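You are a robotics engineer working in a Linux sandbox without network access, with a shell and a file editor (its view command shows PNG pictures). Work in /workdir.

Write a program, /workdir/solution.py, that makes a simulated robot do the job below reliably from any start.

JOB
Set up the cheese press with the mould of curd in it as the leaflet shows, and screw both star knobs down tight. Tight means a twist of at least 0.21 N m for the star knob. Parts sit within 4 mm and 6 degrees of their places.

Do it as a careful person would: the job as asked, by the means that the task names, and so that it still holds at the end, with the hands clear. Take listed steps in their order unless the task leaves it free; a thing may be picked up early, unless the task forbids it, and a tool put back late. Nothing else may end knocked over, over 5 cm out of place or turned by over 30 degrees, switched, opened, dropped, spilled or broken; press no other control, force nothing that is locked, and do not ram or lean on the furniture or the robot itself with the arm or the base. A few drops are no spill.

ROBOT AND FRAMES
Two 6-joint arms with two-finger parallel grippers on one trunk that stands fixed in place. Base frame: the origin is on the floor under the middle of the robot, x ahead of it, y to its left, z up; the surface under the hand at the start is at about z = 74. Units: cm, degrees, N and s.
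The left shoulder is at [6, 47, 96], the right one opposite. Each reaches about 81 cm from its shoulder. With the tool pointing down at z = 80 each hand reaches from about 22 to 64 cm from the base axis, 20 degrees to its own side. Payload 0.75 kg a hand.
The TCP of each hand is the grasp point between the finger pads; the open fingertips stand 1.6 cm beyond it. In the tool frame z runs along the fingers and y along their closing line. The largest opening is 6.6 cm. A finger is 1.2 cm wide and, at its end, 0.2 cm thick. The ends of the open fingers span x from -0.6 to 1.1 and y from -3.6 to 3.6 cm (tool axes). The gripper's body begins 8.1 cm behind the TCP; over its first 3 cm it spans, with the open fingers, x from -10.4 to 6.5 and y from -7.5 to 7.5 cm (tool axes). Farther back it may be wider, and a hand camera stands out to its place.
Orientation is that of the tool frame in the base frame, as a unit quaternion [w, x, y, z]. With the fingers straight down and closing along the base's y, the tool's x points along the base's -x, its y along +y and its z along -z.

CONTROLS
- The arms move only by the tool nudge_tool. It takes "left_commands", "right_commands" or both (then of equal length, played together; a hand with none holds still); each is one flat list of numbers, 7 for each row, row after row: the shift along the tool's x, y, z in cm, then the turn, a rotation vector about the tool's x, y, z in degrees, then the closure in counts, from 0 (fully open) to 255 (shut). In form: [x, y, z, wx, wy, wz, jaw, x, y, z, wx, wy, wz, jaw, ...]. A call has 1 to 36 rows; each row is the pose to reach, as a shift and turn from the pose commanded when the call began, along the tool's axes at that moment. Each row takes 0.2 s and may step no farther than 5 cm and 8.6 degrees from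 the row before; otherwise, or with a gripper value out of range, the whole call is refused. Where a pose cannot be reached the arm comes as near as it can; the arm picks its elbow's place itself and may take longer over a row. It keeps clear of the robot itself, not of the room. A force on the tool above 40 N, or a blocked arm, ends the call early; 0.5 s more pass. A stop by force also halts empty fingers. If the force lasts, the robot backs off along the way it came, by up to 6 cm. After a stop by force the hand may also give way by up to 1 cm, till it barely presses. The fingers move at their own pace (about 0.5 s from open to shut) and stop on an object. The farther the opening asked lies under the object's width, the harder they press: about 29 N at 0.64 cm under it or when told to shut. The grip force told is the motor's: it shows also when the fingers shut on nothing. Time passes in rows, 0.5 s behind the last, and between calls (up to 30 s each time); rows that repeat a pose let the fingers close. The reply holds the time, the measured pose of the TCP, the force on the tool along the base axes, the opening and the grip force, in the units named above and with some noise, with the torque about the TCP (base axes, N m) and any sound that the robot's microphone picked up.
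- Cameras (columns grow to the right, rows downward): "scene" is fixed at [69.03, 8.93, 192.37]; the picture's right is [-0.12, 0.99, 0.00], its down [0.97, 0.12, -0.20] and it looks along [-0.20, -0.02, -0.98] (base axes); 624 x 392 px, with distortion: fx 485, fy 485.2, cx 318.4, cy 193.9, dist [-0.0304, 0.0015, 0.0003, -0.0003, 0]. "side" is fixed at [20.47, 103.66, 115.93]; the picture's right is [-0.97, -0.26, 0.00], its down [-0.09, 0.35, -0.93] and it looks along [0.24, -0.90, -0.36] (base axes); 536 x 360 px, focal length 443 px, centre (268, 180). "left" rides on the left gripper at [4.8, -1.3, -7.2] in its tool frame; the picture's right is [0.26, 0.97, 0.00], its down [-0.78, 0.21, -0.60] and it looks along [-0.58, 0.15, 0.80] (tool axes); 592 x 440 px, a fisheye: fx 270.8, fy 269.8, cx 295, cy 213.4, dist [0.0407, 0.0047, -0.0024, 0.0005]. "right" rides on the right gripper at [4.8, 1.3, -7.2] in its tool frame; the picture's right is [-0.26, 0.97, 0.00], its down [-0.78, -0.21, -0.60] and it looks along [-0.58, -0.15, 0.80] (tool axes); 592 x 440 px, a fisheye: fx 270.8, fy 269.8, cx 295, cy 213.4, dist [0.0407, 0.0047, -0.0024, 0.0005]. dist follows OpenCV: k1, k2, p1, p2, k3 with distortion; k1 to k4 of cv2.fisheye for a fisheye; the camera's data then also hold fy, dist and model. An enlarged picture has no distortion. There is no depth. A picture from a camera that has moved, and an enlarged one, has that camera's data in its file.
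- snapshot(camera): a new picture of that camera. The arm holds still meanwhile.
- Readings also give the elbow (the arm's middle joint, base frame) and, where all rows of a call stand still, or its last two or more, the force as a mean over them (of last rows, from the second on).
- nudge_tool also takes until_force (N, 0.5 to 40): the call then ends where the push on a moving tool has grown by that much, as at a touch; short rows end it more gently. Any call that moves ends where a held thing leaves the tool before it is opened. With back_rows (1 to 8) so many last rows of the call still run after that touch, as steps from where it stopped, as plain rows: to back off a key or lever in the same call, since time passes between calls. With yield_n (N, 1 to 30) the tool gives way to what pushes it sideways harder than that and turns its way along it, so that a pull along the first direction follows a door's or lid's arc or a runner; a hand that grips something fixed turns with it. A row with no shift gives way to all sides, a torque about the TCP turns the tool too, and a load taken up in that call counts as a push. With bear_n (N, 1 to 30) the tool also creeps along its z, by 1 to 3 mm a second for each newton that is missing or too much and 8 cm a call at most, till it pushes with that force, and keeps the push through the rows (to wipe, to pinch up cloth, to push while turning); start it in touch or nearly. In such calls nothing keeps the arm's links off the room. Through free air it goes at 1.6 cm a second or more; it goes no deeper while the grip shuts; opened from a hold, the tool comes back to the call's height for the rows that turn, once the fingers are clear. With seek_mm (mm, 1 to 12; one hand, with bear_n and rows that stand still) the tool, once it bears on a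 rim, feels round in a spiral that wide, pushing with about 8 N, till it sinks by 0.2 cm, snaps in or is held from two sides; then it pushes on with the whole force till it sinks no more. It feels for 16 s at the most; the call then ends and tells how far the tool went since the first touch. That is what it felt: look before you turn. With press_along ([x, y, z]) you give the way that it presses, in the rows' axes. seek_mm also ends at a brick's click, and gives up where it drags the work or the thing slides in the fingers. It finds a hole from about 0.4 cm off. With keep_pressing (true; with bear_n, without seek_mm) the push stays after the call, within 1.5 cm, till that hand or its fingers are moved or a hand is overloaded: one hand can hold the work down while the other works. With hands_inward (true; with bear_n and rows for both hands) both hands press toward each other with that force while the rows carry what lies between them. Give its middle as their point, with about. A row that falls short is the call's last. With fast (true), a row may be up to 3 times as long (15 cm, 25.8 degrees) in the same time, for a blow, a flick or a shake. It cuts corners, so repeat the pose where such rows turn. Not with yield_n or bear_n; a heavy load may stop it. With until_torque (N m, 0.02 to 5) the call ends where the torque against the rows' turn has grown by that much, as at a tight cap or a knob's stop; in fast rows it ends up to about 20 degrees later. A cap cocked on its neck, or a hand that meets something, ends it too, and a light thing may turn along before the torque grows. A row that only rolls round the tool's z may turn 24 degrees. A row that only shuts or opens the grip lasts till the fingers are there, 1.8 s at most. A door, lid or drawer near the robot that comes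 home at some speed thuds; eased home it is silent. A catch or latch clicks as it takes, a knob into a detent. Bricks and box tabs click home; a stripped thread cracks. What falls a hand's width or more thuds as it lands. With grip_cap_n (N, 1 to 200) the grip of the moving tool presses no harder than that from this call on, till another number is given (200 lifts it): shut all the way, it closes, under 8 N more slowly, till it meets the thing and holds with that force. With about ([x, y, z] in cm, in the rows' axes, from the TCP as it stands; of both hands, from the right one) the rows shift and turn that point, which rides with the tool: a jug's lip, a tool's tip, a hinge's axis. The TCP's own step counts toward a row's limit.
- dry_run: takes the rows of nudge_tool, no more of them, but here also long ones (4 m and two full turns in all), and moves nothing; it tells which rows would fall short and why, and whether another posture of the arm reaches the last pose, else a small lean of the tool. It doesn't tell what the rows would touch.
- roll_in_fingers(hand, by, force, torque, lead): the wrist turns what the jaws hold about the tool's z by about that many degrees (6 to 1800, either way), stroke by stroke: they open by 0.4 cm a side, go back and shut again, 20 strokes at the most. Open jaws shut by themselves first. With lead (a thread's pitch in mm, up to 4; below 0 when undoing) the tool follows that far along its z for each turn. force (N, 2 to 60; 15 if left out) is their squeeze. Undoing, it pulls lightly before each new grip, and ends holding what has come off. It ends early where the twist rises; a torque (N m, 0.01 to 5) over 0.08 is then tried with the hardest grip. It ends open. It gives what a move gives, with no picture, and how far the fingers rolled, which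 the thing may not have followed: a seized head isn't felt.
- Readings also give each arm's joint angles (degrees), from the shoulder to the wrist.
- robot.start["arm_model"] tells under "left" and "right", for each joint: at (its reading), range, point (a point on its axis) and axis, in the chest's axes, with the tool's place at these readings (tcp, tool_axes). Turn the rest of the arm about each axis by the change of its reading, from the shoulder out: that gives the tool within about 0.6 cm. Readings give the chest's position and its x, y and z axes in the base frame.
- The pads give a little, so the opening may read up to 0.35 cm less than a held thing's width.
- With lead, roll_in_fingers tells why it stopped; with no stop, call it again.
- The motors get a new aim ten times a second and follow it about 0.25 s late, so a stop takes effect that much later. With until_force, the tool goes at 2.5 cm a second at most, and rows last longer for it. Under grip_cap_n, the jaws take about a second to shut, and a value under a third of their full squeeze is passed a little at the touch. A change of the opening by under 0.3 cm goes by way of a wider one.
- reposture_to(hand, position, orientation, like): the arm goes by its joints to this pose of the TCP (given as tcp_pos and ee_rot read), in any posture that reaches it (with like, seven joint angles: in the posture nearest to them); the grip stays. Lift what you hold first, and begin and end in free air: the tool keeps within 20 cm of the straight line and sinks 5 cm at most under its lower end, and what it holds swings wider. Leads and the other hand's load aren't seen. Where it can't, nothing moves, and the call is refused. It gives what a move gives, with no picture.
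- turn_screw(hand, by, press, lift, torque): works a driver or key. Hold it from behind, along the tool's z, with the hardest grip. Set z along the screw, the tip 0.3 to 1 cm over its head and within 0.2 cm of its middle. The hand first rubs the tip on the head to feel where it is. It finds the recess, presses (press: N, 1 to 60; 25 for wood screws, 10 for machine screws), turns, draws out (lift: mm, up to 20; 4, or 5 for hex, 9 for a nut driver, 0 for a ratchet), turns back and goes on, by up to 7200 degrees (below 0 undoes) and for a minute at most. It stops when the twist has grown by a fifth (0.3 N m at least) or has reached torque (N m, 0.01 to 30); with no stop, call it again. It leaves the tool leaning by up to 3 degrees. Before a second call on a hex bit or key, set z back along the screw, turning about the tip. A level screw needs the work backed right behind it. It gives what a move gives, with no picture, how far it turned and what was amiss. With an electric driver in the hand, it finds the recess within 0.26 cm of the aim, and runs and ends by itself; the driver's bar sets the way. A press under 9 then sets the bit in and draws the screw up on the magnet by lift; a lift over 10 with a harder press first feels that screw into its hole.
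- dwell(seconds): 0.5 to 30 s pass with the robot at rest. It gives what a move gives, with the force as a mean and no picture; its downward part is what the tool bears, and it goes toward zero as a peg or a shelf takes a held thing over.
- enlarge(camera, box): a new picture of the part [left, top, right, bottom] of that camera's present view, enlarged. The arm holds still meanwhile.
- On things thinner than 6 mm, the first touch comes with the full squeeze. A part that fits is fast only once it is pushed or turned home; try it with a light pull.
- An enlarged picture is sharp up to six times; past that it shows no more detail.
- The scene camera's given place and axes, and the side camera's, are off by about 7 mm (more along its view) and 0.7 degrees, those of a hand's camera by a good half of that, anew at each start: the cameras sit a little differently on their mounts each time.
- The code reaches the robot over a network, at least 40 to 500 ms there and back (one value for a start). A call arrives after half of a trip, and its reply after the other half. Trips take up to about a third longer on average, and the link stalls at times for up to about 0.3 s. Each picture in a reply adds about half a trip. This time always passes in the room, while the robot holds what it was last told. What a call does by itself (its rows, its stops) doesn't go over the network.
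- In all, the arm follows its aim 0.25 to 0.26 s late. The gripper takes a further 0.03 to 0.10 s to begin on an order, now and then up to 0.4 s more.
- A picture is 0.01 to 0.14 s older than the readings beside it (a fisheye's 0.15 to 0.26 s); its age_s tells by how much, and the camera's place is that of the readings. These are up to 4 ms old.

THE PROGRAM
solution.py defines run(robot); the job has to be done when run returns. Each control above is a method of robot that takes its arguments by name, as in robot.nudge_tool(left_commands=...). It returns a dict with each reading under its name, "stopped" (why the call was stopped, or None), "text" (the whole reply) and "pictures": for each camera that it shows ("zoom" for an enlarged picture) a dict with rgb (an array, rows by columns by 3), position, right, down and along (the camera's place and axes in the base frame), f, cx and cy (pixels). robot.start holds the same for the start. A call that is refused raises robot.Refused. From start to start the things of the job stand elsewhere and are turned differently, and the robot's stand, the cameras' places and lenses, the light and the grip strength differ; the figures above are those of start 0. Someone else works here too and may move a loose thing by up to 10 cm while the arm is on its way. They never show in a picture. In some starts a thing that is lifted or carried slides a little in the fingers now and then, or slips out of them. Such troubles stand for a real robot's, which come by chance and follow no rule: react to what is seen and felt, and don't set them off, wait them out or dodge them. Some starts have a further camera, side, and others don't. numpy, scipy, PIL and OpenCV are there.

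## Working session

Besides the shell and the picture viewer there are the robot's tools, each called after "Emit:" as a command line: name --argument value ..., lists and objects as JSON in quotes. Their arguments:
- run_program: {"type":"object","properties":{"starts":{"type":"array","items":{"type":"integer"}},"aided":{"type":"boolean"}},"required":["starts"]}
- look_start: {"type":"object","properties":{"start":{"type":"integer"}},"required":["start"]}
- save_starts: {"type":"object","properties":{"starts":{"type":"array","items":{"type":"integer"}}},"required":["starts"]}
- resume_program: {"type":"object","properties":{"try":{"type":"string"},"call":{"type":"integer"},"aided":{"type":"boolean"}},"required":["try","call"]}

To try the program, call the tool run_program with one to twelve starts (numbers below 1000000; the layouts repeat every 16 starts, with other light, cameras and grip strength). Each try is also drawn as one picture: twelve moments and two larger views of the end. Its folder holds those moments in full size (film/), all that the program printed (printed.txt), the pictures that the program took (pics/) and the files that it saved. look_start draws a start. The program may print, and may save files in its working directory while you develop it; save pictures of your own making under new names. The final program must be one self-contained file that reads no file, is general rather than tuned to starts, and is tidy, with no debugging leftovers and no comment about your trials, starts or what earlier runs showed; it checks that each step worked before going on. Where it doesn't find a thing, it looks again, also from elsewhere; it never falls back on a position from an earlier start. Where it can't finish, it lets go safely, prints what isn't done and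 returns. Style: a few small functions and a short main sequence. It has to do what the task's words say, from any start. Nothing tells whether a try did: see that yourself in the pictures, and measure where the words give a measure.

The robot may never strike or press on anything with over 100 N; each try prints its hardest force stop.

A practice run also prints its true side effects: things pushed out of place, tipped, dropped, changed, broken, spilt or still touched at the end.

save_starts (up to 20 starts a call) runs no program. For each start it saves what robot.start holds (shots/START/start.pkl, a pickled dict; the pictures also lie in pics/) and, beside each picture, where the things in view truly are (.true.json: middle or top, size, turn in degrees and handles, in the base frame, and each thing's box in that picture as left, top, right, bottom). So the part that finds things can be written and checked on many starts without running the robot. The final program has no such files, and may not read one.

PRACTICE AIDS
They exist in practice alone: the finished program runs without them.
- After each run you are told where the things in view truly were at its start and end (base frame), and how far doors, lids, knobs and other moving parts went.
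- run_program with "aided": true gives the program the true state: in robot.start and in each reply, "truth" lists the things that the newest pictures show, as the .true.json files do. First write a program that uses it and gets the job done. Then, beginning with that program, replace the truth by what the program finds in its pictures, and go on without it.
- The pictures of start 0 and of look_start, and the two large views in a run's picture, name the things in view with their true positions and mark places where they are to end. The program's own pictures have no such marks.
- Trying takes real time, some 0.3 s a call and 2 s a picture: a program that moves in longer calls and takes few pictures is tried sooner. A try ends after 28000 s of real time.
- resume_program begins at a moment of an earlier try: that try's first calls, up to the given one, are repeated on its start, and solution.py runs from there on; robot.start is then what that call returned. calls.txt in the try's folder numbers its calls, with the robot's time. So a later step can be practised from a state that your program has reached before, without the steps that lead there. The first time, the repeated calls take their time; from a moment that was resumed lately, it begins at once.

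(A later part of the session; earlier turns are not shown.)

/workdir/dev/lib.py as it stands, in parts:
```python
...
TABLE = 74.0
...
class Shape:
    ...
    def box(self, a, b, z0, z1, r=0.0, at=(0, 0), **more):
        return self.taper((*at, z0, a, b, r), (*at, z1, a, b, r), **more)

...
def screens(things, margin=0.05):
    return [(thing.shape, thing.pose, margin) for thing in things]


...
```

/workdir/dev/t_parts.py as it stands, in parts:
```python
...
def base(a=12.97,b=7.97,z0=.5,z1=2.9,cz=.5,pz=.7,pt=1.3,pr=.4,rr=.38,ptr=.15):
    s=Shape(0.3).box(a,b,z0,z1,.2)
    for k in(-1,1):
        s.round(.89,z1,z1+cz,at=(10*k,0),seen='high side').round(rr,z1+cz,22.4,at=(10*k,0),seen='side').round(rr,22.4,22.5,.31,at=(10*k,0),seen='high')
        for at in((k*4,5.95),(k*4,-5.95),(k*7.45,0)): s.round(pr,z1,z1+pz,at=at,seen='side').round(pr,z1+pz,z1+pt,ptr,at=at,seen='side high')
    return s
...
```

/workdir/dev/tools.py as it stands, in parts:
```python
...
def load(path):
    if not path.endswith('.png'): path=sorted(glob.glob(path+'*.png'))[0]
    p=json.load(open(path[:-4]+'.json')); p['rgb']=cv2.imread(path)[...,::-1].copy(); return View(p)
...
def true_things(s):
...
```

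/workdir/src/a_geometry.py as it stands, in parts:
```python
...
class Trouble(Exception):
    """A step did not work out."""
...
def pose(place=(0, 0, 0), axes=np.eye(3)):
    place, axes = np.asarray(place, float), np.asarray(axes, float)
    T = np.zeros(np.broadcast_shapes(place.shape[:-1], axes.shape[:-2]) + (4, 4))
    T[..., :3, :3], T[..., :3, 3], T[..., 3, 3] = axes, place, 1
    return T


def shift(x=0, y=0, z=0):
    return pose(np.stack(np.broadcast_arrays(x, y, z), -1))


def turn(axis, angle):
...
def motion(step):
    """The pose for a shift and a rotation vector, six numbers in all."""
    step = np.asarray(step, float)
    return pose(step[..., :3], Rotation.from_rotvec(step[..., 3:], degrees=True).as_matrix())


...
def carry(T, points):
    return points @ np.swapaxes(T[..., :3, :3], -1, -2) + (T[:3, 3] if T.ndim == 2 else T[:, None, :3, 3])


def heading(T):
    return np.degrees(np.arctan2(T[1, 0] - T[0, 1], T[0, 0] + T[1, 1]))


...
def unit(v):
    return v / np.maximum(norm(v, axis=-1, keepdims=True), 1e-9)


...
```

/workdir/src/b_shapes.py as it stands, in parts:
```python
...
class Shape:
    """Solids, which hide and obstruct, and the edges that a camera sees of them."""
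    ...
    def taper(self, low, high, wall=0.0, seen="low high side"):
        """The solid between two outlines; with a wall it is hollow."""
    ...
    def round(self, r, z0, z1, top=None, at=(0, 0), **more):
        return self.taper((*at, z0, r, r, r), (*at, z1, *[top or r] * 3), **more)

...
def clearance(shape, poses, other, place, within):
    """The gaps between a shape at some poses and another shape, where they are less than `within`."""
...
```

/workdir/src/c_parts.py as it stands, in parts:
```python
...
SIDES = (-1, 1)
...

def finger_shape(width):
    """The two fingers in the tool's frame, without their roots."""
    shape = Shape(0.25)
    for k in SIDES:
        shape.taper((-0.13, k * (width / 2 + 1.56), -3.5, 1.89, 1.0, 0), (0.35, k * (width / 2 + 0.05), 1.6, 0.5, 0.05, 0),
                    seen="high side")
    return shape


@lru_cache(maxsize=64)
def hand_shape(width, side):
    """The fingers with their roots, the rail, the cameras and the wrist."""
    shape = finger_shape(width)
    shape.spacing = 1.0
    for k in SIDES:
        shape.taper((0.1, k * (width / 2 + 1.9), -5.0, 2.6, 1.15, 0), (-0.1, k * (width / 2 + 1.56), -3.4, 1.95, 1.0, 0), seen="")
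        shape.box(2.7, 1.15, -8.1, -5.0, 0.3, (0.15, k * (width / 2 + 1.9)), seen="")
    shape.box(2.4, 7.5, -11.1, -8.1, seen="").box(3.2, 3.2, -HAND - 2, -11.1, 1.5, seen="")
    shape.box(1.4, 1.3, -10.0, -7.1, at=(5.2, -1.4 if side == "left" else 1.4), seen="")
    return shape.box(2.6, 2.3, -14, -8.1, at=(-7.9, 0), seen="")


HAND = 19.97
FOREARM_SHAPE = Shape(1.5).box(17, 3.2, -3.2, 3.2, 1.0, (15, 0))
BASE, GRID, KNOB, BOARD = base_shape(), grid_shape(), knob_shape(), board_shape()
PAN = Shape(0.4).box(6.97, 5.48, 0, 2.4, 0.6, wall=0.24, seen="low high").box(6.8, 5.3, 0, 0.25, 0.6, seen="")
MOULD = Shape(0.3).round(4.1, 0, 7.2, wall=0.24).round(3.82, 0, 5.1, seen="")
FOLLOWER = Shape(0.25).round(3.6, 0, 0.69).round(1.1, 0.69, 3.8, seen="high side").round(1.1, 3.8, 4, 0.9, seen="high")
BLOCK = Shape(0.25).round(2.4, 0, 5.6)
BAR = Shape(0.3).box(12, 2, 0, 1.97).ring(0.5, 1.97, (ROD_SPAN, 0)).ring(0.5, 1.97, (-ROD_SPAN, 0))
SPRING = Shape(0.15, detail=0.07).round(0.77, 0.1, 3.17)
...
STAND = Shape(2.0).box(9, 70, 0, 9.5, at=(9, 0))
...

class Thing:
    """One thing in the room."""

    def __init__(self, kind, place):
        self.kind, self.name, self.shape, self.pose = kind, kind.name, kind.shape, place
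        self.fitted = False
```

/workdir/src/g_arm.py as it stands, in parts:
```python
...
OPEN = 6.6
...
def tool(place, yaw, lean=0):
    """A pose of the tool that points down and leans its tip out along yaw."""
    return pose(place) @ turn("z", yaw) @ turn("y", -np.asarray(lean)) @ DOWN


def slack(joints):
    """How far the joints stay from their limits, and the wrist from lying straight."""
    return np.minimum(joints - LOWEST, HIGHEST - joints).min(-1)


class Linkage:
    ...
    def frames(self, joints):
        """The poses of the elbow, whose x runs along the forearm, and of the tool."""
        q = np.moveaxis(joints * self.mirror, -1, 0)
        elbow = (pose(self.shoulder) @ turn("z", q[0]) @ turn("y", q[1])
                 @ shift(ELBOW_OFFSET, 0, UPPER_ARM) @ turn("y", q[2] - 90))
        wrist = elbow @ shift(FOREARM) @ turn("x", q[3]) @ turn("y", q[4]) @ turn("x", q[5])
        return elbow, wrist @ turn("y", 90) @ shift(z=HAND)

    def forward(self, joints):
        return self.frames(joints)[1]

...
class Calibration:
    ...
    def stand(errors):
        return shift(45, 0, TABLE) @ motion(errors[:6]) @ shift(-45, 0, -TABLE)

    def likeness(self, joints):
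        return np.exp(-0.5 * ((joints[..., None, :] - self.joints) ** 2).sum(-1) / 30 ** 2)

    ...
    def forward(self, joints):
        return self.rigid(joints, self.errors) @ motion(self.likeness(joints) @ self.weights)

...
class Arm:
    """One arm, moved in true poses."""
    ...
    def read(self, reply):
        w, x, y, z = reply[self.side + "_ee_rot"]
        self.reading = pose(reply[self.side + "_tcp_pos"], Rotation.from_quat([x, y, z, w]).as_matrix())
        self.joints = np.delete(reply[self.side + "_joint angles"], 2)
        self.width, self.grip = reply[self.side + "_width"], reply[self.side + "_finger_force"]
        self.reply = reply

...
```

```bash
cd /workdir; cat src/g_arm.py dev/rec.py dev/x_survey.py dev/tools.py dev/build.py dev/t_find.py
```

```text
# ---------------------------------------------------------------- the arms

UPPER_ARM, ELBOW_OFFSET, FOREARM = 30.0, 6.0, 30.0
LOWEST = np.array([-170, -100, 24, -168, 16, -170])
HIGHEST = np.array([170, 69, 160, 168, 122, 170])
OPEN = 6.6
DOWN = turn("y", 180)


def tool(place, yaw, lean=0):
    """A pose of the tool that points down and leans its tip out along yaw."""
    return pose(place) @ turn("z", yaw) @ turn("y", -np.asarray(lean)) @ DOWN


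def slack(joints):
    """How far the joints stay from their limits, and the wrist from lying straight."""
    return np.minimum(joints - LOWEST, HIGHEST - joints).min(-1)


class Linkage:
    """The kinematics of one arm as drawn."""

    def __init__(self, shoulder):
        self.shoulder = np.asarray(shoulder)
        self.mirror = np.array([1, 0, 0, 1, 0, 1]) * (-np.sign(shoulder[1]) - 1) + 1

    def frames(self, joints):
        """The poses of the elbow, whose x runs along the forearm, and of the tool."""
        q = np.moveaxis(joints * self.mirror, -1, 0)
        elbow = (pose(self.shoulder) @ turn("z", q[0]) @ turn("y", q[1])
                 @ shift(ELBOW_OFFSET, 0, UPPER_ARM) @ turn("y", q[2] - 90))
        wrist = elbow @ shift(FOREARM) @ turn("x", q[3]) @ turn("y", q[4]) @ turn("x", q[5])
        return elbow, wrist @ turn("y", 90) @ shift(z=HAND)

    def forward(self, joints):
        return self.frames(joints)[1]

    def inverse(self, T):
        x, y, z = np.moveaxis(T[..., :3, 3] - HAND * T[..., :3, 2] - self.shoulder, -1, 0)
        reach, upper = np.sqrt(x * x + y * y + z * z), np.hypot(UPPER_ARM, ELBOW_OFFSET)
        angle = lambda y, x: np.degrees(np.arctan2(y, x))
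        corner = lambda a, b: np.degrees(np.arccos(np.clip((a * a + reach ** 2 - b * b) / (2 * a * reach), -1, 1)))
        yaw, rise = angle(y, x), angle(z, np.hypot(x, y))
        lift = 90 - rise - corner(upper, FOREARM) - angle(ELBOW_OFFSET, UPPER_ARM)
        pitch = corner(FOREARM, upper) - rise
        H = turn("y", -pitch) @ turn("z", -yaw) @ T @ turn("y", -90)
        wrist = (angle(H[..., 1, 0], -H[..., 2, 0]), angle(np.hypot(H[..., 1, 0], H[..., 2, 0]), H[..., 0, 0]),
                 angle(H[..., 0, 1], H[..., 0, 2]))
        return np.stack([yaw, lift, pitch + 90 - lift, *wrist], -1) * self.mirror

    def lead(self, joints, way):
        """How far the commands must run ahead of joints that move this way, for friction and weight."""
        elbow, T = self.frames(joints + np.r_[np.zeros((1, 6)), np.eye(6)])
        height = (elbow @ [8.6, 0, 0, 1.22] + T @ [-1.3, 0, -6.8, 0.65])[:, 2]
        load = 5.6 * (height[0] - height[1:])
        friction = np.array([0.16, 0.0, 0.2, 0.22, 0.22, 0.2]) + abs(load) * [0, 0.185, 0.12, 0.1, 0.1, 0]
        return way * friction - load * [0, 0.22, 0.09, 0.2, 0.2, 0]


class Calibration:
    """Learns from located pictures where the tool truly is for given joint readings."""
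    SPREAD = np.r_[[1.5] * 3, [0.7, 0.7, 1.0], [3.0] * 6, [0.1] * 3, [0.3] * 3]

    def __init__(self, linkage):
        self.linkage, self.errors = linkage, np.zeros(18)
        self.joints, self.poses, self.noise = np.zeros((0, 6)), np.zeros((0, 4, 4)), np.zeros((0, 6))
        self.weights = np.zeros((0, 6))

    def rigid(self, joints, errors):
        return self.stand(errors) @ self.linkage.forward(joints + errors[6:12]) @ motion(errors[12:])

    @staticmethod
    def stand(errors):
        return shift(45, 0, TABLE) @ motion(errors[:6]) @ shift(-45, 0, -TABLE)

    def likeness(self, joints):
        return np.exp(-0.5 * ((joints[..., None, :] - self.joints) ** 2).sum(-1) / 30 ** 2)

    def add(self, joints, T, noise):
        self.joints, self.poses, self.noise = [np.r_[old[-59:], [new]] for old, new in
                                               zip((self.joints, self.poses, self.noise), (joints, T, noise))]
        misses = lambda errors: between(self.rigid(self.joints, errors), self.poses)
        local = np.array([0.1] * 3 + [0.2] * 3)
        costs = lambda errors: np.r_[(misses(errors) / np.hypot(self.noise, local)).ravel(), errors / self.SPREAD]
        self.errors = least_squares(costs, self.errors, loss="soft_l1", max_nfev=6).x
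        age = 1 - 0.5 ** np.arange(len(self.joints))[::-1, None]
        noise = (self.noise / local) ** 2 + 0.6 * age
        self.weights = np.stack([np.linalg.solve(self.likeness(self.joints) + np.diag(n), m)
                                 for n, m in zip(noise.T, misses(self.errors).T)], 1)

    def forward(self, joints):
        return self.rigid(joints, self.errors) @ motion(self.likeness(joints) @ self.weights)

    def inverse(self, T):
        back = lambda T: self.linkage.inverse(inv(self.stand(self.errors)) @ T @ inv(motion(self.errors[12:])))
        return back(T @ motion(-self.likeness(back(T) - self.errors[6:12]) @ self.weights)) - self.errors[6:12]


def spaced(poses, pace):
    """Picks rows out of a dense way of poses, setting out and ending gently."""
    steps = between(poses[:-1], poses[1:])
    way = np.r_[0, np.cumsum(np.maximum(norm(steps[:, :3], axis=1) / 4.2, norm(steps[:, 3:], axis=1) / 7.5))]
    count = int(way[-1] / pace + 0.8) + 1
    speeds = np.minimum(1, 0.55 + 0.45 * np.minimum(np.arange(count), np.arange(count)[::-1]))
    return np.interp(np.cumsum(speeds) / speeds.sum() * way[-1], way + 1e-9 * np.arange(len(way)), np.arange(len(way)))


class Arm:
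    """One arm, moved in true poses."""

    def __init__(self, robot, side):
        self.robot, self.side = robot, side
        self.linkage = Linkage(np.add(robot.start["arm_model"][side]["point"][1], robot.start["chest position"]))
        self.calibration = Calibration(self.linkage)
        self.read(robot.start)
        self.command, self.jaw = self.reading, 0.0
        self.mount = inv(self.reading) @ View(robot.start["pictures"][side]).pose
        self.trim = np.zeros((2, 6))

    def read(self, reply):
        w, x, y, z = reply[self.side + "_ee_rot"]
        self.reading = pose(reply[self.side + "_tcp_pos"], Rotation.from_quat([x, y, z, w]).as_matrix())
        self.joints = np.delete(reply[self.side + "_joint angles"], 2)
        self.width, self.grip = reply[self.side + "_width"], reply[self.side + "_finger_force"]
        self.reply = reply

    @property
    def pose(self):
        return self.calibration.forward(self.joints)

    def send(self, commands, **options):
        """Plays commanded poses as rows; tells whether they ran to their end."""
        for first in range(0, len(commands), 36):
            rows = between(self.command, commands[first:first + 36])
            rows = np.c_[rows, np.full(len(rows), self.jaw)].ravel().tolist()
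            self.read(self.robot.nudge_tool(**{self.side + "_commands": rows}, **options))
            self.command = commands[first:first + 36][-1]
            if self.reply["stopped"]:
                self.command = self.reading
                return False
        return True

    def rest(self, rows=2, **options):
        return self.send(np.array([self.command] * rows), **options)

    def open_to(self, width, **options):
        self.jaw = float(np.clip(255 * (1 - width / OPEN), 0, 255))
        self.rest(2, **options)

    def anchor(self):
        """Makes the commanded pose known, in free air."""
        T = self.linkage.forward(self.joints + self.linkage.lead(self.joints, 0))
        x, y, z, w = Rotation.from_matrix(T[:3, :3]).as_quat().tolist()
        self.read(self.robot.reposture_to(hand=self.side, position=T[:3, 3].tolist(), orientation=[w, x, y, z],
                                          like=np.insert(self.joints, 2, 0).tolist()))
        self.command = T

    def follow(self, path, pace=1.0, free=True, rest=1, **options):
        """Moves along a dense path of joint angles, with commands that make up for friction."""
        path = np.r_[[self.joints], path]
        index = spaced(self.linkage.forward(path), pace)
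        path = np.stack([np.interp(np.r_[0, index], np.arange(len(path)), column) for column in path.T], 1)
        lead, commands = self.linkage.inverse(self.command) - self.joints, []
        for k in range(1, len(path)):
            change = path[min(k + 1, len(path) - 1)] - path[k - 1] if len(path) > 4 else path[-1] - path[0]
            moving, way = abs(change) > 0.07, np.sign(change)
            trim = np.where(way > 0, *self.trim)
            lead = np.where(moving, self.linkage.lead(path[k], way) + trim, lead)
            commands.append(path[k] + lead)
        commands = fill_in(self.command, self.linkage.forward(np.array(commands + commands[-1:] * rest)))
        if not self.send(commands, **options):
            return False
        if free:
            miss = np.clip(path[-1] - self.joints, -0.6, 0.6) * moving
            self.trim = np.clip(self.trim + 0.6 * miss * [way > 0, way < 0], -1, 1)
        return True

    def line(self, goal, start=None):
        """The joint angles along the straight way to a pose."""
        start = self.pose if start is None else start
        step = between(start, goal)
        count = int(max(norm(step[:3]), norm(step[3:]) / 2)) + 2
        return self.calibration.inverse(start @ motion(np.linspace(0, 1, count)[1:, None] * step))

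    def move(self, goal, pace=1.0, **options):
        path = self.line(goal)
        if slack(path).min() < -6:
            raise Trouble("a pose is out of reach")
        return self.follow(path, pace, **options)


def fill_in(start, poses):
    """Adds poses wherever a step is too long for one row."""
    result = []
    for before, after in zip([start, *poses], poses):
        step = between(before, after)
        count = int(max(norm(step[:3]) / 4.9, norm(step[3:]) / 8.4)) + 1
        result += [before @ motion(step * (k + 1) / count) for k in range(count)]
    return np.array(result)


import pickle, time
LOG=[]
class Rec:
    def __init__(s,robot): s.r=robot; s.start=robot.start; s.Refused=robot.Refused; s.keep('start',{},robot.start)
    def keep(s,n,k,r):
        d={a:b for a,b in r.items() if a!='pictures'}
        d['pictures']={c:{a:b for a,b in p.items() if a!='rgb'} for c,p in r.get('pictures',{}).items()}
        LOG.append((n,k,d))
    def __getattr__(s,n):
        def f(**k):
            t=time.time(); r=getattr(s.r,n)(**k); r['wall']=time.time()-t; s.keep(n,k,r); return r
        return f
np.set_printoptions(precision=2,suppress=True,linewidth=200)
def run(robot):
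    robot=Rec(robot)
    try: main(robot)
    finally: pickle.dump(LOG,open('log.pkl','wb')); print('cpu',time.process_time())
def main(robot):
    arms=[Arm(robot,s) for s in('left','right')]
    for a in arms: a.anchor()
    for a in arms:
        k=np.sign(a.linkage.shoulder[1]); T=a.pose.copy(); T[2,3]=max(T[2,3],104); a.move(T)
        goal=a.linkage.inverse(tool([30,k*70,108],k*44,0)); a.follow(np.linspace(a.joints,goal,40)[1:]); print(a.side,goal,a.joints-goal)
    scene=View(robot.start['pictures']['scene'])
    xs,ys=np.linspace(18,84,3),np.linspace(-62,66,3)
    for i,j in itertools.product(range(2),range(2)):
        P=np.array([[x,y,TABLE] for x in xs[i:i+2] for y in ys[j:j+2]])
        robot.enlarge(camera='scene',box=scene.frame(P))
    t=[t for t in robot.start['truth'] if t['name']=='press base'][0]
    P=carry(pose(t['centre'])@turn('z',t['yaw']+90),np.array([[x,y,-11] for x in(-14,14) for y in(-9,9)]+[[x,0,12] for x in (-11,11)])); print(t)
    robot.enlarge(camera='scene',box=scene.frame(P))
    if t['centre'][0]>52:
      for a in arms:
        for w in (6.6,5,3.5,2,1): a.open_to(w); a.rest(); robot.snapshot(camera=a.side)
import json,glob,pickle,time,sys
sys.path.insert(0,'/workdir/dev')
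from lib import *
from mont import mont
from tr import truth,start
from scipy.spatial import cKDTree
np.set_printoptions(precision=3,suppress=True,linewidth=170)
def load(path):
    if not path.endswith('.png'): path=sorted(glob.glob(path+'*.png'))[0]
    p=json.load(open(path[:-4]+'.json')); p['rgb']=cv2.imread(path)[...,::-1].copy(); return View(p)
def reading(r,side):
    q=r[side+'_ee_rot']; return pose(r[side+'_tcp_pos'],Rotation.from_quat([*q[1:],q[0]]).as_matrix())
def overlay(view,items,others=(),gamma=0.7,crop=True,scale=None,size=600):
    im=(255*(view.rgb[...,::-1]/255.)**gamma).astype(np.uint8); P=[]
    for sh,T,*c in items:
        p,t=visible_edges([(sh,T)],view,[o for o in others if o[0] is not sh],2000); P.append((view.project(p),c[0] if c else (0,0,255)))
    b=np.array([0,0,*view.size]); A=np.concatenate([p for p,_ in P])
    if crop and len(A):
        m=0.12*np.ptp(A,axis=0).max()+6; b=np.clip(np.r_[A.min(0)-m,A.max(0)+m],0,np.tile(view.size,2)).astype(int)
    s=size/max(b[2]-b[0],b[3]-b[1]); im=cv2.resize(im[b[1]:b[3],b[0]:b[2]],None,fx=s,fy=s,interpolation=cv2.INTER_CUBIC)
    for p,c in P:
        for u in ((p-b[:2]+.5)*s-.5): cv2.circle(im,tuple(int(v*16) for v in u),20,c,-1,cv2.LINE_AA,4)
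    return im
def raw_edges(sh,T,view):
    eye=view.pose[:3,3]; p=carry(T,sh.edges[:,:3]); t=sh.edges[:,3:6]@T[:3,:3].T
    return p+sh.edges[:,6:]*unit(np.cross(t,p-eye)),t
def tune(make,params,sd,cases,spread,rounds=(3,2,1,1),others=lambda c:()):
    """cases: dicts with views,T. Joint fit of the dimensions and the poses."""
    names=list(params); x0=np.array([params[n] for n in names],float); x=x0.copy(); sd=np.array([sd.get(n,sd['*']) for n in names])
    basis=np.diag(spread)[np.nonzero(spread)]; K=len(basis)
    for c in cases: c['u']=np.zeros(K); c['T0']=c['T'].copy()
    for wide in rounds:
        sh=make(**dict(zip(names,x))); shs=[make(**dict(zip(names,x+0.004*e))) for e in np.eye(len(x))]
        N=np.diag(1/sd**2); g=(x0-x)/sd**2; blocks=[]; ms=[]
        for c in cases:
            A=[];B=[];R=[];W=[]
            for v in c['views']:
                p,t=visible_edges([(sh,c['T'])],v,others(c),2000)
                if len(p)<4: continue
                px=v.project(p); al=unit(v.project(p+.01*t)-px); ac=al[:,::-1]*[1,-1]
                depth=np.median(norm(p-v.pose[:3,3],axis=1))/v.focal[0]
                want=max(.8,.012/depth)*wide
                e=np.eye(4); e[:3,3]=v.pose[:3,0]*want*depth*.01*20
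                step=want; st,sl=edge_profiles(v,p,t,[np.eye(4)],1.0,want*depth)
                sc,ne=edge_peaks(st); j=(sc[:,17:24]*np.exp(-.5*(np.arange(-3,4)/2.5)**2)).argmax(1)+17; r=np.arange(len(p))
                res=ne[r,j]*step; w=sc[r,j]*np.exp(-.5*(ne[r,j]/2.)**2)/step**2; ms.append(sc[:,20].mean())
                def d(s,T):
                    q,tt=raw_edges(s,T,v); i=cKDTree(np.c_[q,.3*abs(tt)]).query(np.c_[p,.3*abs(t)])[1]
                    q=q[i]+tt[i]*((p-q[i])*tt[i]).sum(1,keepdims=True); return np.clip(((v.project(q)-px)*ac).sum(1),-.02/depth,.02/depth)
                A.append(np.array([d(s,c['T'])/.004 for s in shs]).T)
                B.append(np.array([((v.project(carry(c['T0']@motion((c['u']+1e-3*e)@basis)@inv(c['T']),p))-px)*ac).sum(1)/1e-3 for e in np.eye(K)]).T); R.append(res); W.append(w)
            if not A: blocks.append(None); continue
            A,B,R,W=map(np.concatenate,(A,B,R,W)); C=inv(B.T@(B*W[:,None])+np.eye(K)); AB=A.T@(B*W[:,None]); gb=B.T@(W*R)-c['u']
            N+=A.T@(A*W[:,None])-AB@C@AB.T; g+=A.T@(W*R)-AB@C@gb; blocks.append((C,AB,gb))
        dx=np.linalg.solve(N,g); x=x+dx
        for c,b in zip(cases,blocks):
            if b: c['u']=c['u']+b[0]@(b[2]-b[1].T@dx); c['T']=c['T0']@motion(c['u']@basis)
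    print('match %.2f'%np.mean(ms),' '.join('%s=%.3f(%.3f)'%(n,v,s) for n,v,s in zip(names,x,np.sqrt(np.diag(inv(N))))))
    return dict(zip(names,x))

NAMES={'press base':'base','cheese mould':'mould','brass washer':'washer'}
def true_things(s):
    out=[]
    for t in truth(s):
        n=NAMES.get(t['name'],t['name'])
        if n in KINDS:
            T=shift(*t['centre'][:2],round(t['centre'][2]-t['size'][2]/2,1))@turn('z',t['yaw']); T[2,3]=74 if T[2,3]<74.2 else T[2,3]
            out.append(Thing(KINDS[n],T@turn('z',90)@shift(-9.65) if n=='leaflet' else T))
    return out
import glob,sys
src=''.join(open(f).read() for f in sorted(glob.glob('/workdir/src/*.py')))
open('/workdir/dev/lib.py','w').write(src)
if len(sys.argv)>1:
    tail=''.join(open('/workdir/dev/'+a).read() for a in sys.argv[1:] if a!='-')
    open('/workdir/solution.py','w').write(src.rstrip('\n')+'\n'+('\n\n'+tail if tail else ''))
from tools import *
ORDER=list(KINDS); ORDER=ORDER[:-3]+[n for n in ORDER[-3:] for _ in (0,1)]
for s in range(12):
    vs=[load(f) for f in sorted(glob.glob(f'/workdir/data/sv{s}/pics/*zoom.png'))]; TT=true_things(s); T=[t for t in TT if t.name=='base'][0].pose
    f=Fit([(BASE,T)],[1,1,1,.5,.5,1],T,vs); fix=T@inv(f.pose)
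    for v in vs: v.pose=fix@v.pose
    t0=time.time(); S=Survey(vs[:4]); things=[]; out=[]
    for n in ORDER:
        t=S.find(KINDS[n],things)
        if t is None: out.append(f'{n[:5]}:NONE{S.last}'); continue
        things.append(t); c=[u for u in TT if u.name==n]; e=min([norm(u.pose[:3,3]-t.pose[:3,3]) for u in c],default=-1); b=max(S.last,key=sum)
        out.append(f'{n.split()[-1][:4]}:{e:.1f}/{b[0]:.1f}/{b[1]:.1f}'+('!!'+str(S.last) if e>.7 else ''))
    print(s,round(time.time()-t0,1),' '.join(out))
```

View /workdir/start0/pics/000_scene.png

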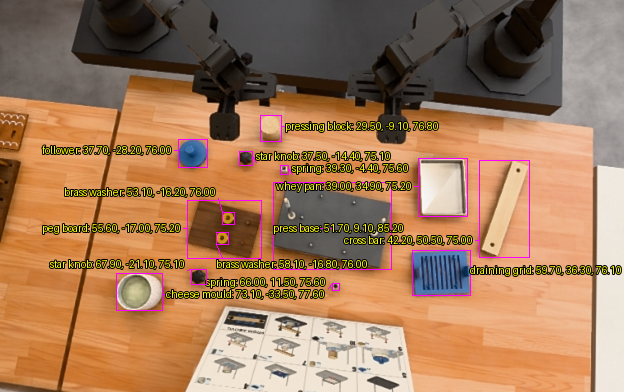

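```bash
cd /workdir; ls data/parts data/parts/pics | head -80; cat dev/mont.py; cat dev/tr.py; python3 - <<'E'
import sys; sys.path.insert(0,'dev')
from tools import *
for s in range(16):
    print(s,' '.join('%s(%.0f,%.0f%s)'%(t.name.split()[-1][:4],*t.pose[:2,3],',%.0f'%heading(t.pose) if t.kind.period>60 else '') for t in true_things(s)))
E
```

```text
data/parts:
calls.txt
film
film.png
log.pkl
pics
printed.txt
solution.py

data/parts/pics:
000_left.json
000_left.png
000_right.json
000_right.png
000_scene.json
000_scene.png
000_side.json
000_side.png
006_zoom.json
006_zoom.png
007_zoom.json
007_zoom.png
008_zoom.json
008_zoom.png
009_zoom.json
009_zoom.png
010_zoom.json
010_zoom.png
017_right.json
017_right.png
018_zoom.json
018_zoom.png
021_right.json
021_right.png
022_zoom.json
022_zoom.png
026_right.json
026_right.png
027_zoom.json
027_zoom.png
030_right.json
030_right.png
031_zoom.json
031_zoom.png
035_right.json
035_right.png
036_zoom.json
036_zoom.png
039_right.json
039_right.png
040_zoom.json
040_zoom.png
044_right.json
044_right.png
045_zoom.json
045_zoom.png
048_right.json
048_right.png
049_zoom.json
049_zoom.png
053_right.json
053_right.png
054_zoom.json
054_zoom.png
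058_right.json
058_right.png
059_zoom.json
059_zoom.png
062_right.json
062_right.png
063_zoom.json
063_zoom.png
067_left.json
067_left.png
068_zoom.json
068_zoom.png
071_left.json
071_left.png
072_zoom.json
072_zoom.png
import cv2, numpy as np, sys, glob
def mont(ims,cols,w=420,h=None,out='/tmp/a.png',labels=None):
    h=h or w; T=[]
    for k,im in enumerate(ims):
        if isinstance(im,str): im=cv2.imread(im)
        s=min(w/im.shape[1],h/im.shape[0]); im=cv2.resize(im,None,fx=s,fy=s,interpolation=cv2.INTER_AREA if s<1 else cv2.INTER_CUBIC)
        o=np.zeros((h,w,3),np.uint8); o[:im.shape[0],:im.shape[1]]=im[:h,:w]
        if labels: cv2.putText(o,str(labels[k]),(4,16),0,.55,(0,255,0),2)
        T.append(o)
    while len(T)%cols: T.append(np.zeros((h,w,3),np.uint8))
    cv2.imwrite(out,np.vstack([np.hstack(T[i:i+cols]) for i in range(0,len(T),cols)]))
if __name__=='__main__':
    d=sys.argv[1]; cols=int(sys.argv[2]); w,h=map(int,sys.argv[3].split('x')); ns=sys.argv[4:]
    fs=[sorted(glob.glob(f'/workdir/{d if "/" in d else "runs/"+d}/pics/{int(n):03d}_*.png'))[0] for n in ns]
    mont(fs,cols,w,h,labels=ns)
import json,glob,pickle, numpy as np
def truth(s):
    T={}
    for f in glob.glob(f'/workdir/shots/{s}/pics/*.true.json'):
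        for t in json.load(open(f))['things']:
            T[(t['name'],tuple(t['centre']))]=t
    return [T[k] for k in sorted(T)]
def start(s): return pickle.load(open(f'/workdir/shots/{s}/start.pkl','rb'))
0 wash(53,-16) wash(58,-17) moul(73,-34) bar(42,50,-16) grid(60,36,-81) foll(38,-28) boar(56,-17,173) base(52,9,-95) bloc(30,-9) spri(39,-4) spri(66,12) knob(38,-14) knob(68,-21) pan(39,35,7)
1 wash(54,-35) wash(58,-35) moul(32,-25) bar(46,39,-17) grid(64,22,-108) foll(21,-32) boar(56,-36,180) base(44,-6,5) bloc(67,-40) spri(34,-34) spri(56,-50) knob(45,-42) knob(59,-40) pan(42,18,-119)
2 wash(60,-44) wash(65,-44) moul(35,-26) bar(61,36,166) grid(57,21,-81) foll(42,-52) leaf(73,-14,-1) boar(62,-44,180) base(53,-9,-88) bloc(33,-13) spri(25,-34) spri(72,-41) knob(46,-27) knob(61,-32) pan(33,15,-100)
3 wash(57,-42) wash(62,-42) moul(43,-29) bar(52,31,-3) grid(69,17,-68) foll(31,-31) leaf(73,-19,-4) boar(60,-42,180) base(41,-12,-168) bloc(62,-57) spri(47,-51) spri(61,-5) knob(58,-30) knob(66,-20) pan(38,17,75)
4 wash(61,-34) wash(66,-34) moul(48,-26) bar(47,36,29) grid(62,12,-93) foll(60,-58) base(41,-10,179) bloc(62,-2) spri(50,-44) spri(56,-24) knob(38,-33) knob(73,-49) pan(46,17,32)
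5 wash(52,-43) wash(57,-42) moul(48,-28) bar(40,30,137) grid(62,20,-106) foll(40,-39) boar(55,-43,-170) base(44,-12,11) bloc(35,-29) spri(67,-25) spri(70,-43) knob(31,-46) knob(70,-49) pan(44,9,40)
6 wash(52,-45) wash(57,-45) moul(38,-29) bar(47,32,171) grid(56,14,-108) foll(31,-41) boar(54,-45,-180) base(42,-8,-18) bloc(50,-25) spri(42,-41) spri(59,-26) knob(68,-28) knob(77,-47) pan(39,14,-100)
7 wash(65,-41) wash(70,-40) moul(67,-14) bar(50,36,-169) grid(67,21,-88) foll(51,-44) boar(67,-41,-168) base(44,-5,-145) bloc(66,-2) spri(46,-37) spri(55,-30) knob(55,-25) knob(65,-28) pan(54,21,-94)
8 wash(62,-40) wash(67,-40) moul(52,-28) bar(64,43,44) grid(66,15,-99) foll(42,-51) boar(65,-41,-180) base(45,-3,89) bloc(68,-22) spri(60,-53) spri(61,-17) knob(42,-27) knob(61,-23) pan(50,20,-113)
9 wash(62,-32) wash(67,-32) moul(45,-19) bar(55,48,166) grid(63,-1,-124) foll(49,-32) base(41,2,81) bloc(67,-16) spri(39,-29) spri(66,-45) knob(67,-24) knob(74,-24) pan(61,24,-91)
10 wash(62,-37) wash(67,-37) moul(45,-24) bar(57,39,168) grid(64,24,-69) foll(68,-52) boar(64,-38,180) base(48,-3,-96) bloc(49,-38) spri(41,-35) spri(56,-25) knob(56,-42) knob(75,-30) pan(47,22,-80)
11 wash(52,-22) wash(56,-21) moul(30,-12) bar(48,56,-7) grid(59,35,-82) foll(28,-28) boar(54,-22,-168) base(42,8,-21) bloc(67,-14) spri(40,-16) spri(70,-24) knob(45,-38) knob(46,-8) pan(37,36,29)
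12 wash(52,-48) wash(58,-48) moul(51,-33) bar(57,29,3) grid(55,8,-79) foll(43,-47) boar(55,-48,172) base(41,-14,2) bloc(40,-58) spri(39,-39) spri(43,-30) knob(29,-31) knob(70,-52) pan(34,7,-21)
13 wash(55,-44) wash(60,-45) moul(46,-29) bar(64,34,-23) grid(66,15,-83) foll(79,-40) boar(58,-45,179) base(48,-8,14) bloc(32,-39) spri(48,-46) spri(54,-62) knob(59,-23) knob(61,-32) pan(47,19,-85)
14 wash(53,-26) wash(58,-26) moul(33,-2) bar(61,44,10) grid(52,30,-91) foll(30,-19) boar(55,-26,177) base(54,5,-86) bloc(56,-13) spri(47,-24) spri(65,-32) knob(48,-46) knob(72,-20) pan(35,19,-71)
15 wash(57,-22) wash(62,-22) moul(35,-6) bar(54,48,-6) grid(70,34,-18) foll(43,-30) boar(60,-22,-180) base(44,13,1) bloc(60,-1) spri(60,-34) spri(73,-29) knob(47,-14) knob(69,-22) pan(38,33,120)
```

```bash
cd /workdir; python3 dev/mont.py data/parts 5 340x280 18 22 27 31 36 40 45 49 54 59 63 68 72 6 7
```

```text
(no output)
```

View /tmp/a.png

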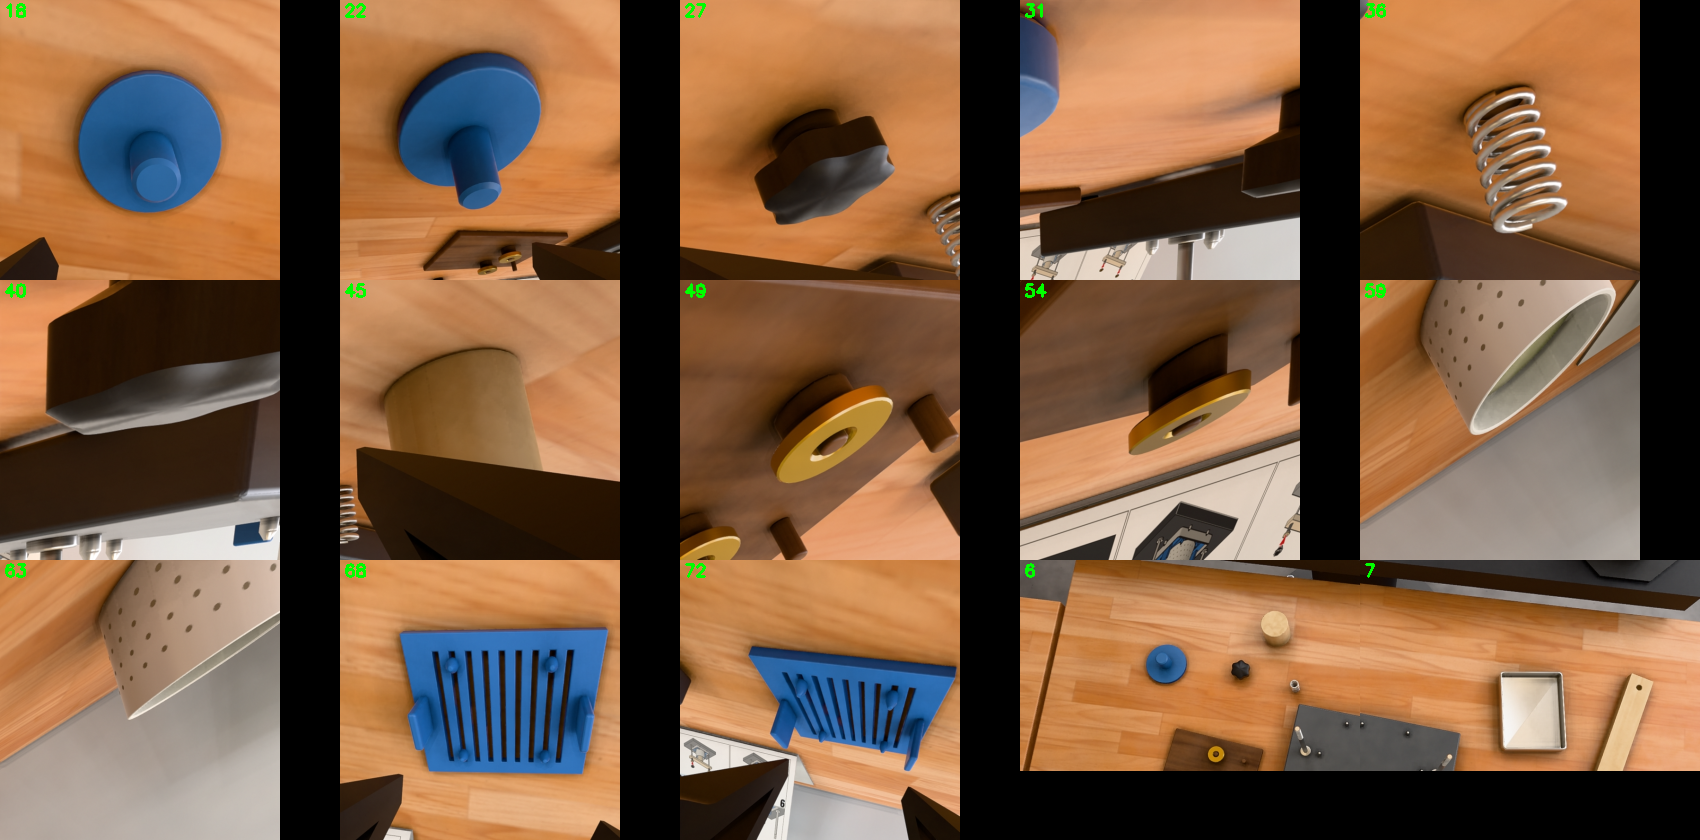

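```bash
cd /workdir; python3 - <<'E'
import re
p='src/c_parts.py'; s=open(p).read()
old=s[s.index('def finger_shape'):s.index('HAND = 19.97')]
new='''@lru_cache(maxsize=64)
def finger_shape(width):
    """The two fingers in the tool's frame, without their roots."""
    shape = Shape(0.25)
    for k in SIDES:
        shape.taper((-0.13, k * (width / 2 + 1.56), -3.5, 1.89, 1.0, 0), (0.35, k * (width / 2 + 0.05), 1.6, 0.5, 0.05, 0),
                    seen="high side")
    return shape


@lru_cache(maxsize=64)
def palm_shape(width, side):
    """The roots of the fingers, the rail, the cameras and the wrist."""
    shape = Shape(1.0).box(2.4, 7.5, -11.1, -8.1).box(3.2, 3.2, -HAND - 2, -11.1, 1.5)
    for k in SIDES:
        shape.taper((0.1, k * (width / 2 + 1.9), -5.0, 2.6, 1.15, 0), (-0.1, k * (width / 2 + 1.56), -3.4, 1.95, 1.0, 0))
        shape.box(2.7, 1.15, -8.1, -5.0, 0.3, (0.15, k * (width / 2 + 1.9)))
    return shape.box(1.4, 1.3, -10.0, -7.1, at=(5.2, -1.4 if side == "left" else 1.4)).box(2.6, 2.3, -14, -8.1, at=(-7.9, 0))


'''
s=s.replace(old,new)
s=s[:s.index('class Thing')]+'''class Thing:
    """One thing in the room; it is `seated` once it has its place in the press."""

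    def __init__(self, kind, place):
        self.kind, self.name, self.shape, self.pose = kind, kind.name, kind.shape, place
        self.seated = kind.name == "base"


'''
open(p,'w').write(s)
E
cat > src/i_plan.py <<'E'
# ---------------------------------------------------------------- planning

LEANS = np.arange(-55, 56, 5)
PAD_X, TIP = 0.35, 1.6
EXITS = [(0, 4), (0, 9), (4, 6), (0, 15), (5, 12), (10, 8), (0, 22), (8, 18), (16, 12), (10, 27), (20, 20), (20, 30)]


def opening(kind):
    """How wide the fingers stand before they take such a thing."""
    return round(min(kind.thick + 1.6, OPEN), 1)


def leeway(arm, joints, width, things, load=None):
    """For each posture, by how much the arm and its load stay clear, beyond their margins."""
    elbows, tools = arm.calibration.frames(joints)
    bodies = [(finger_shape(width), tools, 0.0), (palm_shape(width, arm.side), tools, 0.4), (FOREARM_SHAPE, elbows, 1.0)]
    if load:
        bodies.append((load[0].shape, tools @ load[1], 0.0))
    gaps = np.full(len(joints), 3.0)
    for shape, poses, margin in bodies:
        gaps = np.minimum(gaps, carry(poses, shape.probes)[..., 2].min(1) - TABLE - margin)
        for other, place, _ in [*screens(things), (STAND, shift(z=TABLE), 0)]:
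            gaps = np.minimum(gaps, clearance(shape, poses, other, place, 3.0 + margin) - margin)
    return gaps


def dense(*stations):
    """A path of joint angles through some postures."""
    return np.concatenate([np.linspace(a, b, int(abs(b - a).max() / 1.5) + 2)[1:] for a, b in zip(stations, stations[1:])])


def route(arm, goal, width, things, load=None):
    """A clear path of joint angles to a posture, by way of raised postures where needed."""
    ends = np.array([arm.joints, goal])
    places, given = arm.calibration.forward(ends), leeway(arm, ends, width, things, load)
    stations = []
    for joints, T in zip(ends, places):
        back = unit((arm.linkage.shoulder - T[:3, 3]) * [1, 1, 0])
        raised = arm.calibration.inverse(pose([back * a + [0, 0, b] for a, b in EXITS]) @ T)
        stations.append([tuple(joints), *map(tuple, raised[slack(raised) > 0])])

    @lru_cache(maxsize=None)
    def spare(a, b):
        path = dense(np.array(a), np.array(b))[::2]
        tools = arm.calibration.frames(path)[1]
        away = norm(tools[:, None, :3, 3] - places[:, :3, 3], axis=-1)
        need = np.minimum((np.minimum(given, 1.5) - 0.3 + 0.2 * away).min(1), 2.5)
        tipped = load is not None and (tools @ load[1])[:, 2, 2].min() < 0.9
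        return -9 if tipped else (leeway(arm, path, width, things, load) - need).min()

    ways = [(stations[0][0], a, b, stations[1][0]) for a in stations[0] for b in stations[1]]
    ways.sort(key=lambda way: norm(np.diff(way, axis=0) * [2, 2, 1.5, 0.5, 1, 0.3], axis=1).sum())
    for allowed in (0, -0.5, -1):
        for way in ways:
            if all(way[k] == way[k + 1] or spare(*way[k:k + 2]) > allowed for k in (0, 2, 1)):
                return dense(*np.array(way))
    raise Trouble("no clear way was found")


def grips(kind):
    """The poses of the tool in which it may hold such a thing, and their leans."""
    x, y, z, spin = kind.holds.T
    poses = (shift(x, y, z) @ turn("z", spin))[:, None] @ tool((0, 0, 0), 0, LEANS) @ shift(-PAD_X, 0, kind.beyond - TIP)
    return poses.reshape(-1, 4, 4), np.tile(LEANS, len(x))


class Visits:
    """How well an arm can take or leave a thing at some poses, each with each of its grips."""

    def __init__(self, arm, thing, places, rise, things, swing=0):
        self.arm, self.thing, self.places, self.things = arm, thing, places, things
        moves = [shift(z=height) for height in np.linspace(0, rise, 3)]
        moves += [turn("z", k * swing) for k in SIDES if swing]
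        poses = places[:, None, None] @ np.array(moves) @ grips(thing.kind)[0][:, None]
        self.joints = arm.calibration.rough_inverse(poses)
        spare = slack(self.joints).min(-1)
        smooth = abs(self.joints - self.joints[:, :, :1]).max((-1, -2)) < 45 + 2 * swing
        self.costs = np.where((spare > 0) & smooth, np.maximum(12 - spare, 0) ** 2 / 6, np.inf)
        self.checked = np.zeros(self.costs.shape, bool)

    def check(self, place, grip):
        """Adds the cost of tight clearances to one entry; tells whether that was news."""
        if self.checked[place, grip]:
            return False
        self.checked[place, grip] = True
        others = [thing for thing in self.things if thing is not self.thing]
        joints, width = self.joints[place, grip], opening(self.thing.kind)
        gap = leeway(self.arm, joints, width, others + [Thing(self.thing.kind, self.places[place])]).min()
        self.costs[place, grip] += 40 * max(0.7 - gap, 0) if gap > 0.05 else np.inf
        return True


class Plan:
    """The best way for one arm to carry a thing to a pose: the grip and the heading there."""

    def __init__(self, arm, thing, goal, rise, things, swing=0):
        self.arm, self.thing, self.rise, self.cost = arm, thing, rise, np.inf
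        poses, leans = grips(thing.kind)
        goals = goal @ turn("z", np.arange(0, 360, 180 if thing.kind.period == 180 else 15))
        start = Visits(arm, thing, thing.pose[None], HOVER, things)
        if np.isinf(start.costs).all():
            return
        end = Visits(arm, thing, goals, rise, things, swing)
        effort = abs(leans) * 0.5 + 0.02 * norm(end.joints[:, :, 0] - start.joints[:, :, 0], axis=-1)
        for _ in range(600):
            costs = effort + start.costs + end.costs
            place, grip = np.unravel_index(costs.argmin(), costs.shape)
            if np.isinf(costs[place, grip]):
                return
            if not start.check(0, grip) and not end.check(place, grip):
                self.cost, self.grip, self.goal, self.lean = costs[place, grip], poses[grip], goals[place], leans[grip]
                return


HOVER = 6.0

E
python3 - <<'E'
p='/workdir/src/g_arm.py'; s=open(p).read()
old=s[s.index('    def inverse(self, T):\n        back'):s.index('def spaced')]
new='''    def frames(self, joints):
        return self.stand(self.errors) @ self.linkage.frames(joints + self.errors[6:12])[0], self.forward(joints)

    def rough_inverse(self, T):
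        return self.linkage.inverse(inv(self.stand(self.errors)) @ T @ inv(motion(self.errors[12:]))) - self.errors[6:12]

    def inverse(self, T):
        return self.rough_inverse(T @ motion(-self.likeness(self.rough_inverse(T)) @ self.weights))


'''
s=s.replace(old,new); open(p,'w').write(s)
E
cat > dev/t_plan.py <<'E'
from tools import *
class Fake:
    def __init__(s,st): s.start=st
SEATS=[('whey pan',2.9,3.5),('draining grid',3.2,4.5),('mould',3.9,5),('follower',9.0,4),('pressing block',9.7,5),('cross bar',15.3,9),('spring',17.3,7),('washer',20.5,3.5),('star knob',21,3)]
def layout(s):
    things=[t for t in true_things(s)]
    names=[t.name for t in things]
    return things
if __name__=='__main__':
  for s in (map(int,sys.argv[1:]) if len(sys.argv)>1 else range(16)):
    r=Fake(start(s)); arms=[Arm(r,k) for k in('left','right')]; things=layout(s); base=[t for t in things if t.name=='base'][0]; out=[]; t0=time.time()
    for n,z,rise in SEATS:
        c=[t for t in things if t.name==n]
        for t,x in zip(c,[0] if len(c)==1 else (-10,10)):
            goal=base.pose@shift(x,0,z)
            ps=[Plan(a,t,goal,rise,things,32*(n=='star knob')) for a in arms]; p=min(ps,key=lambda p:p.cost)
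            if np.isfinite(p.cost): out.append('%s:%s%d/%d'%(n.split()[-1][:4],p.arm.side[0],p.lean,p.cost))
            else:
                ok=[]
                for a in arms:
                    u=Thing(t.kind,goal); q=Plan(a,u,goal,rise,[v for v in things if v is not t],32*(n=='star knob')); 
                    v=Plan(a,t,t.pose,6,things)
                    ok.append(a.side[0]+(str(v.lean) if np.isfinite(v.cost) else '-')+'>'+(str(q.lean) if np.isfinite(q.cost) else '-'))
                out.append('%s:!!%s'%(n.split()[-1][:4],','.join(ok)))
            t.pose=goal
    print(s,'%.0fs'%(time.time()-t0),' '.join(out),flush=True)
E
python3 dev/build.py; time python3 dev/t_plan.py
```

```text
0 5s pan:l0/2 grid:l-35/46 moul:r40/41 foll:r55/34 bloc:l-10/5 bar:l-10/15 spri:l-10/7 spri:l45/64 wash:!!l->5,r0>- wash:r-30/20 knob:l-40/30 knob:r35/20
1 5s pan:l-10/15 grid:l-35/52 moul:r0/5 foll:r-15/9 bloc:r-10/7 bar:!!l0>-55,r->0 spri:r0/1 spri:r-25/16 wash:r0/1 wash:r-25/17 knob:r0/3 knob:r30/18
2 3s pan:r15/27 grid:!!l0>-,r->-35 moul:r0/5 foll:r-10/7 bloc:r-10/7 bar:!!l0>-55,r->-15 spri:r-35/20 spri:r-30/17 wash:r35/24 wash:r-5/3 knob:r40/24 knob:r5/5
3 10s pan:l-15/21 grid:l50/57 moul:!!l->30,r->0 foll:r0/1 bloc:r0/1 bar:!!l0>-,r->0 spri:r-15/9 spri:!!l->35,r->0 wash:r-10/8 wash:r0/1 knob:r15/10 knob:r-25/17
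4 8s pan:l-15/14 grid:l-45/65 moul:!!l->25,r->0 foll:r0/1 bloc:r55/41 bar:l55/53 spri:r-15/9 spri:r0/1 wash:r-10/5 wash:r-10/7 knob:r15/11 knob:r-30/21
5 10s pan:l20/49 grid:l-35/51 moul:!!l->35,r->0 foll:r0/1 bloc:r0/1 bar:!!l0>-,r->0 spri:r-25/14 spri:r-20/12 wash:r0/1 wash:r-15/11 knob:r0/5 knob:r25/15
6 11s pan:l-5/14 grid:l-35/48 moul:!!l->25,r->0 foll:r0/2 bloc:r0/0 bar:l-20/36 spri:r0/1 spri:r-15/8 wash:r0/1 wash:r-10/7 knob:r-25/17 knob:r45/45
7 2s pan:l0/7 grid:l-35/59 moul:r30/28 foll:r0/1 bloc:!!l->25,r->-5 bar:!!l0>-,r->0 spri:r-35/20 spri:r0/0 wash:r-35/23 wash:r-20/16 knob:r40/23 knob:r15/10
8 3s pan:l-5/9 grid:l-35/44 moul:r0/4 foll:r-5/4 bloc:r-30/16 bar:l20/21 spri:r0/1 spri:r-35/18 wash:r0/0 wash:r-35/23 knob:r0/3 knob:r40/23
9 3s pan:l0/0 grid:!!l->-35,r->-35 moul:r0/5 foll:r10/6 bloc:r35/20 bar:l0/5 spri:r0/1 spri:r45/24 wash:r0/2 wash:r40/22 knob:r-25/16 knob:!!l->0,r45>55
10 3s pan:l-10/14 grid:l-35/43 moul:r0/5 foll:r15/8 bloc:r15/9 bar:!!l0>-30,r->-10 spri:r45/25 spri:r0/0 wash:r-40/27 wash:r-10/10 knob:r50/29 knob:r40/37
11 7s pan:l0/1 grid:l-35/49 moul:l-10/15 foll:r-25/15 bloc:r-35/20 bar:l0/5 spri:r-30/16 spri:r40/22 wash:r-25/18 wash:r-40/26 knob:r30/19 knob:r50/28
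12 11s pan:r0/1 grid:!!l-5>-35,r->-35 moul:!!l->40,r->0 foll:r0/1 bloc:r0/1 bar:!!l0>-,r->0 spri:r0/1 spri:r-10/6 wash:r0/1 wash:r-5/3 knob:r0/3 knob:r25/15
13 4s pan:l-20/19 grid:l50/66 moul:r0/5 foll:r50/44 bloc:r0/2 bar:!!l0>-,r->0 spri:r0/1 spri:r-35/19 wash:r0/1 wash:r-30/22 knob:r-5/5 knob:r40/23
14 6s pan:l-5/7 grid:l50/59 moul:l-10/14 foll:r-45/25 bloc:r-45/23 bar:l20/27 spri:!!l->10,r0>- spri:r-30/15 wash:!!l->10,r0>- wash:r-30/20 knob:!!l->15,r0>- knob:r50/51
15 5s pan:l0/1 grid:!!l-5>-35,r->55 moul:l0/4 foll:r-40/24 bloc:r-45/26 bar:l0/5 spri:r-35/19 spri:!!l->-15,r40>- wash:r-35/24 wash:!!l->-15,r-10>- knob:r40/23 knob:!!l->20,r45>-
real	1m36.493s
user	1m34.161s
sys	0m1.987s
```

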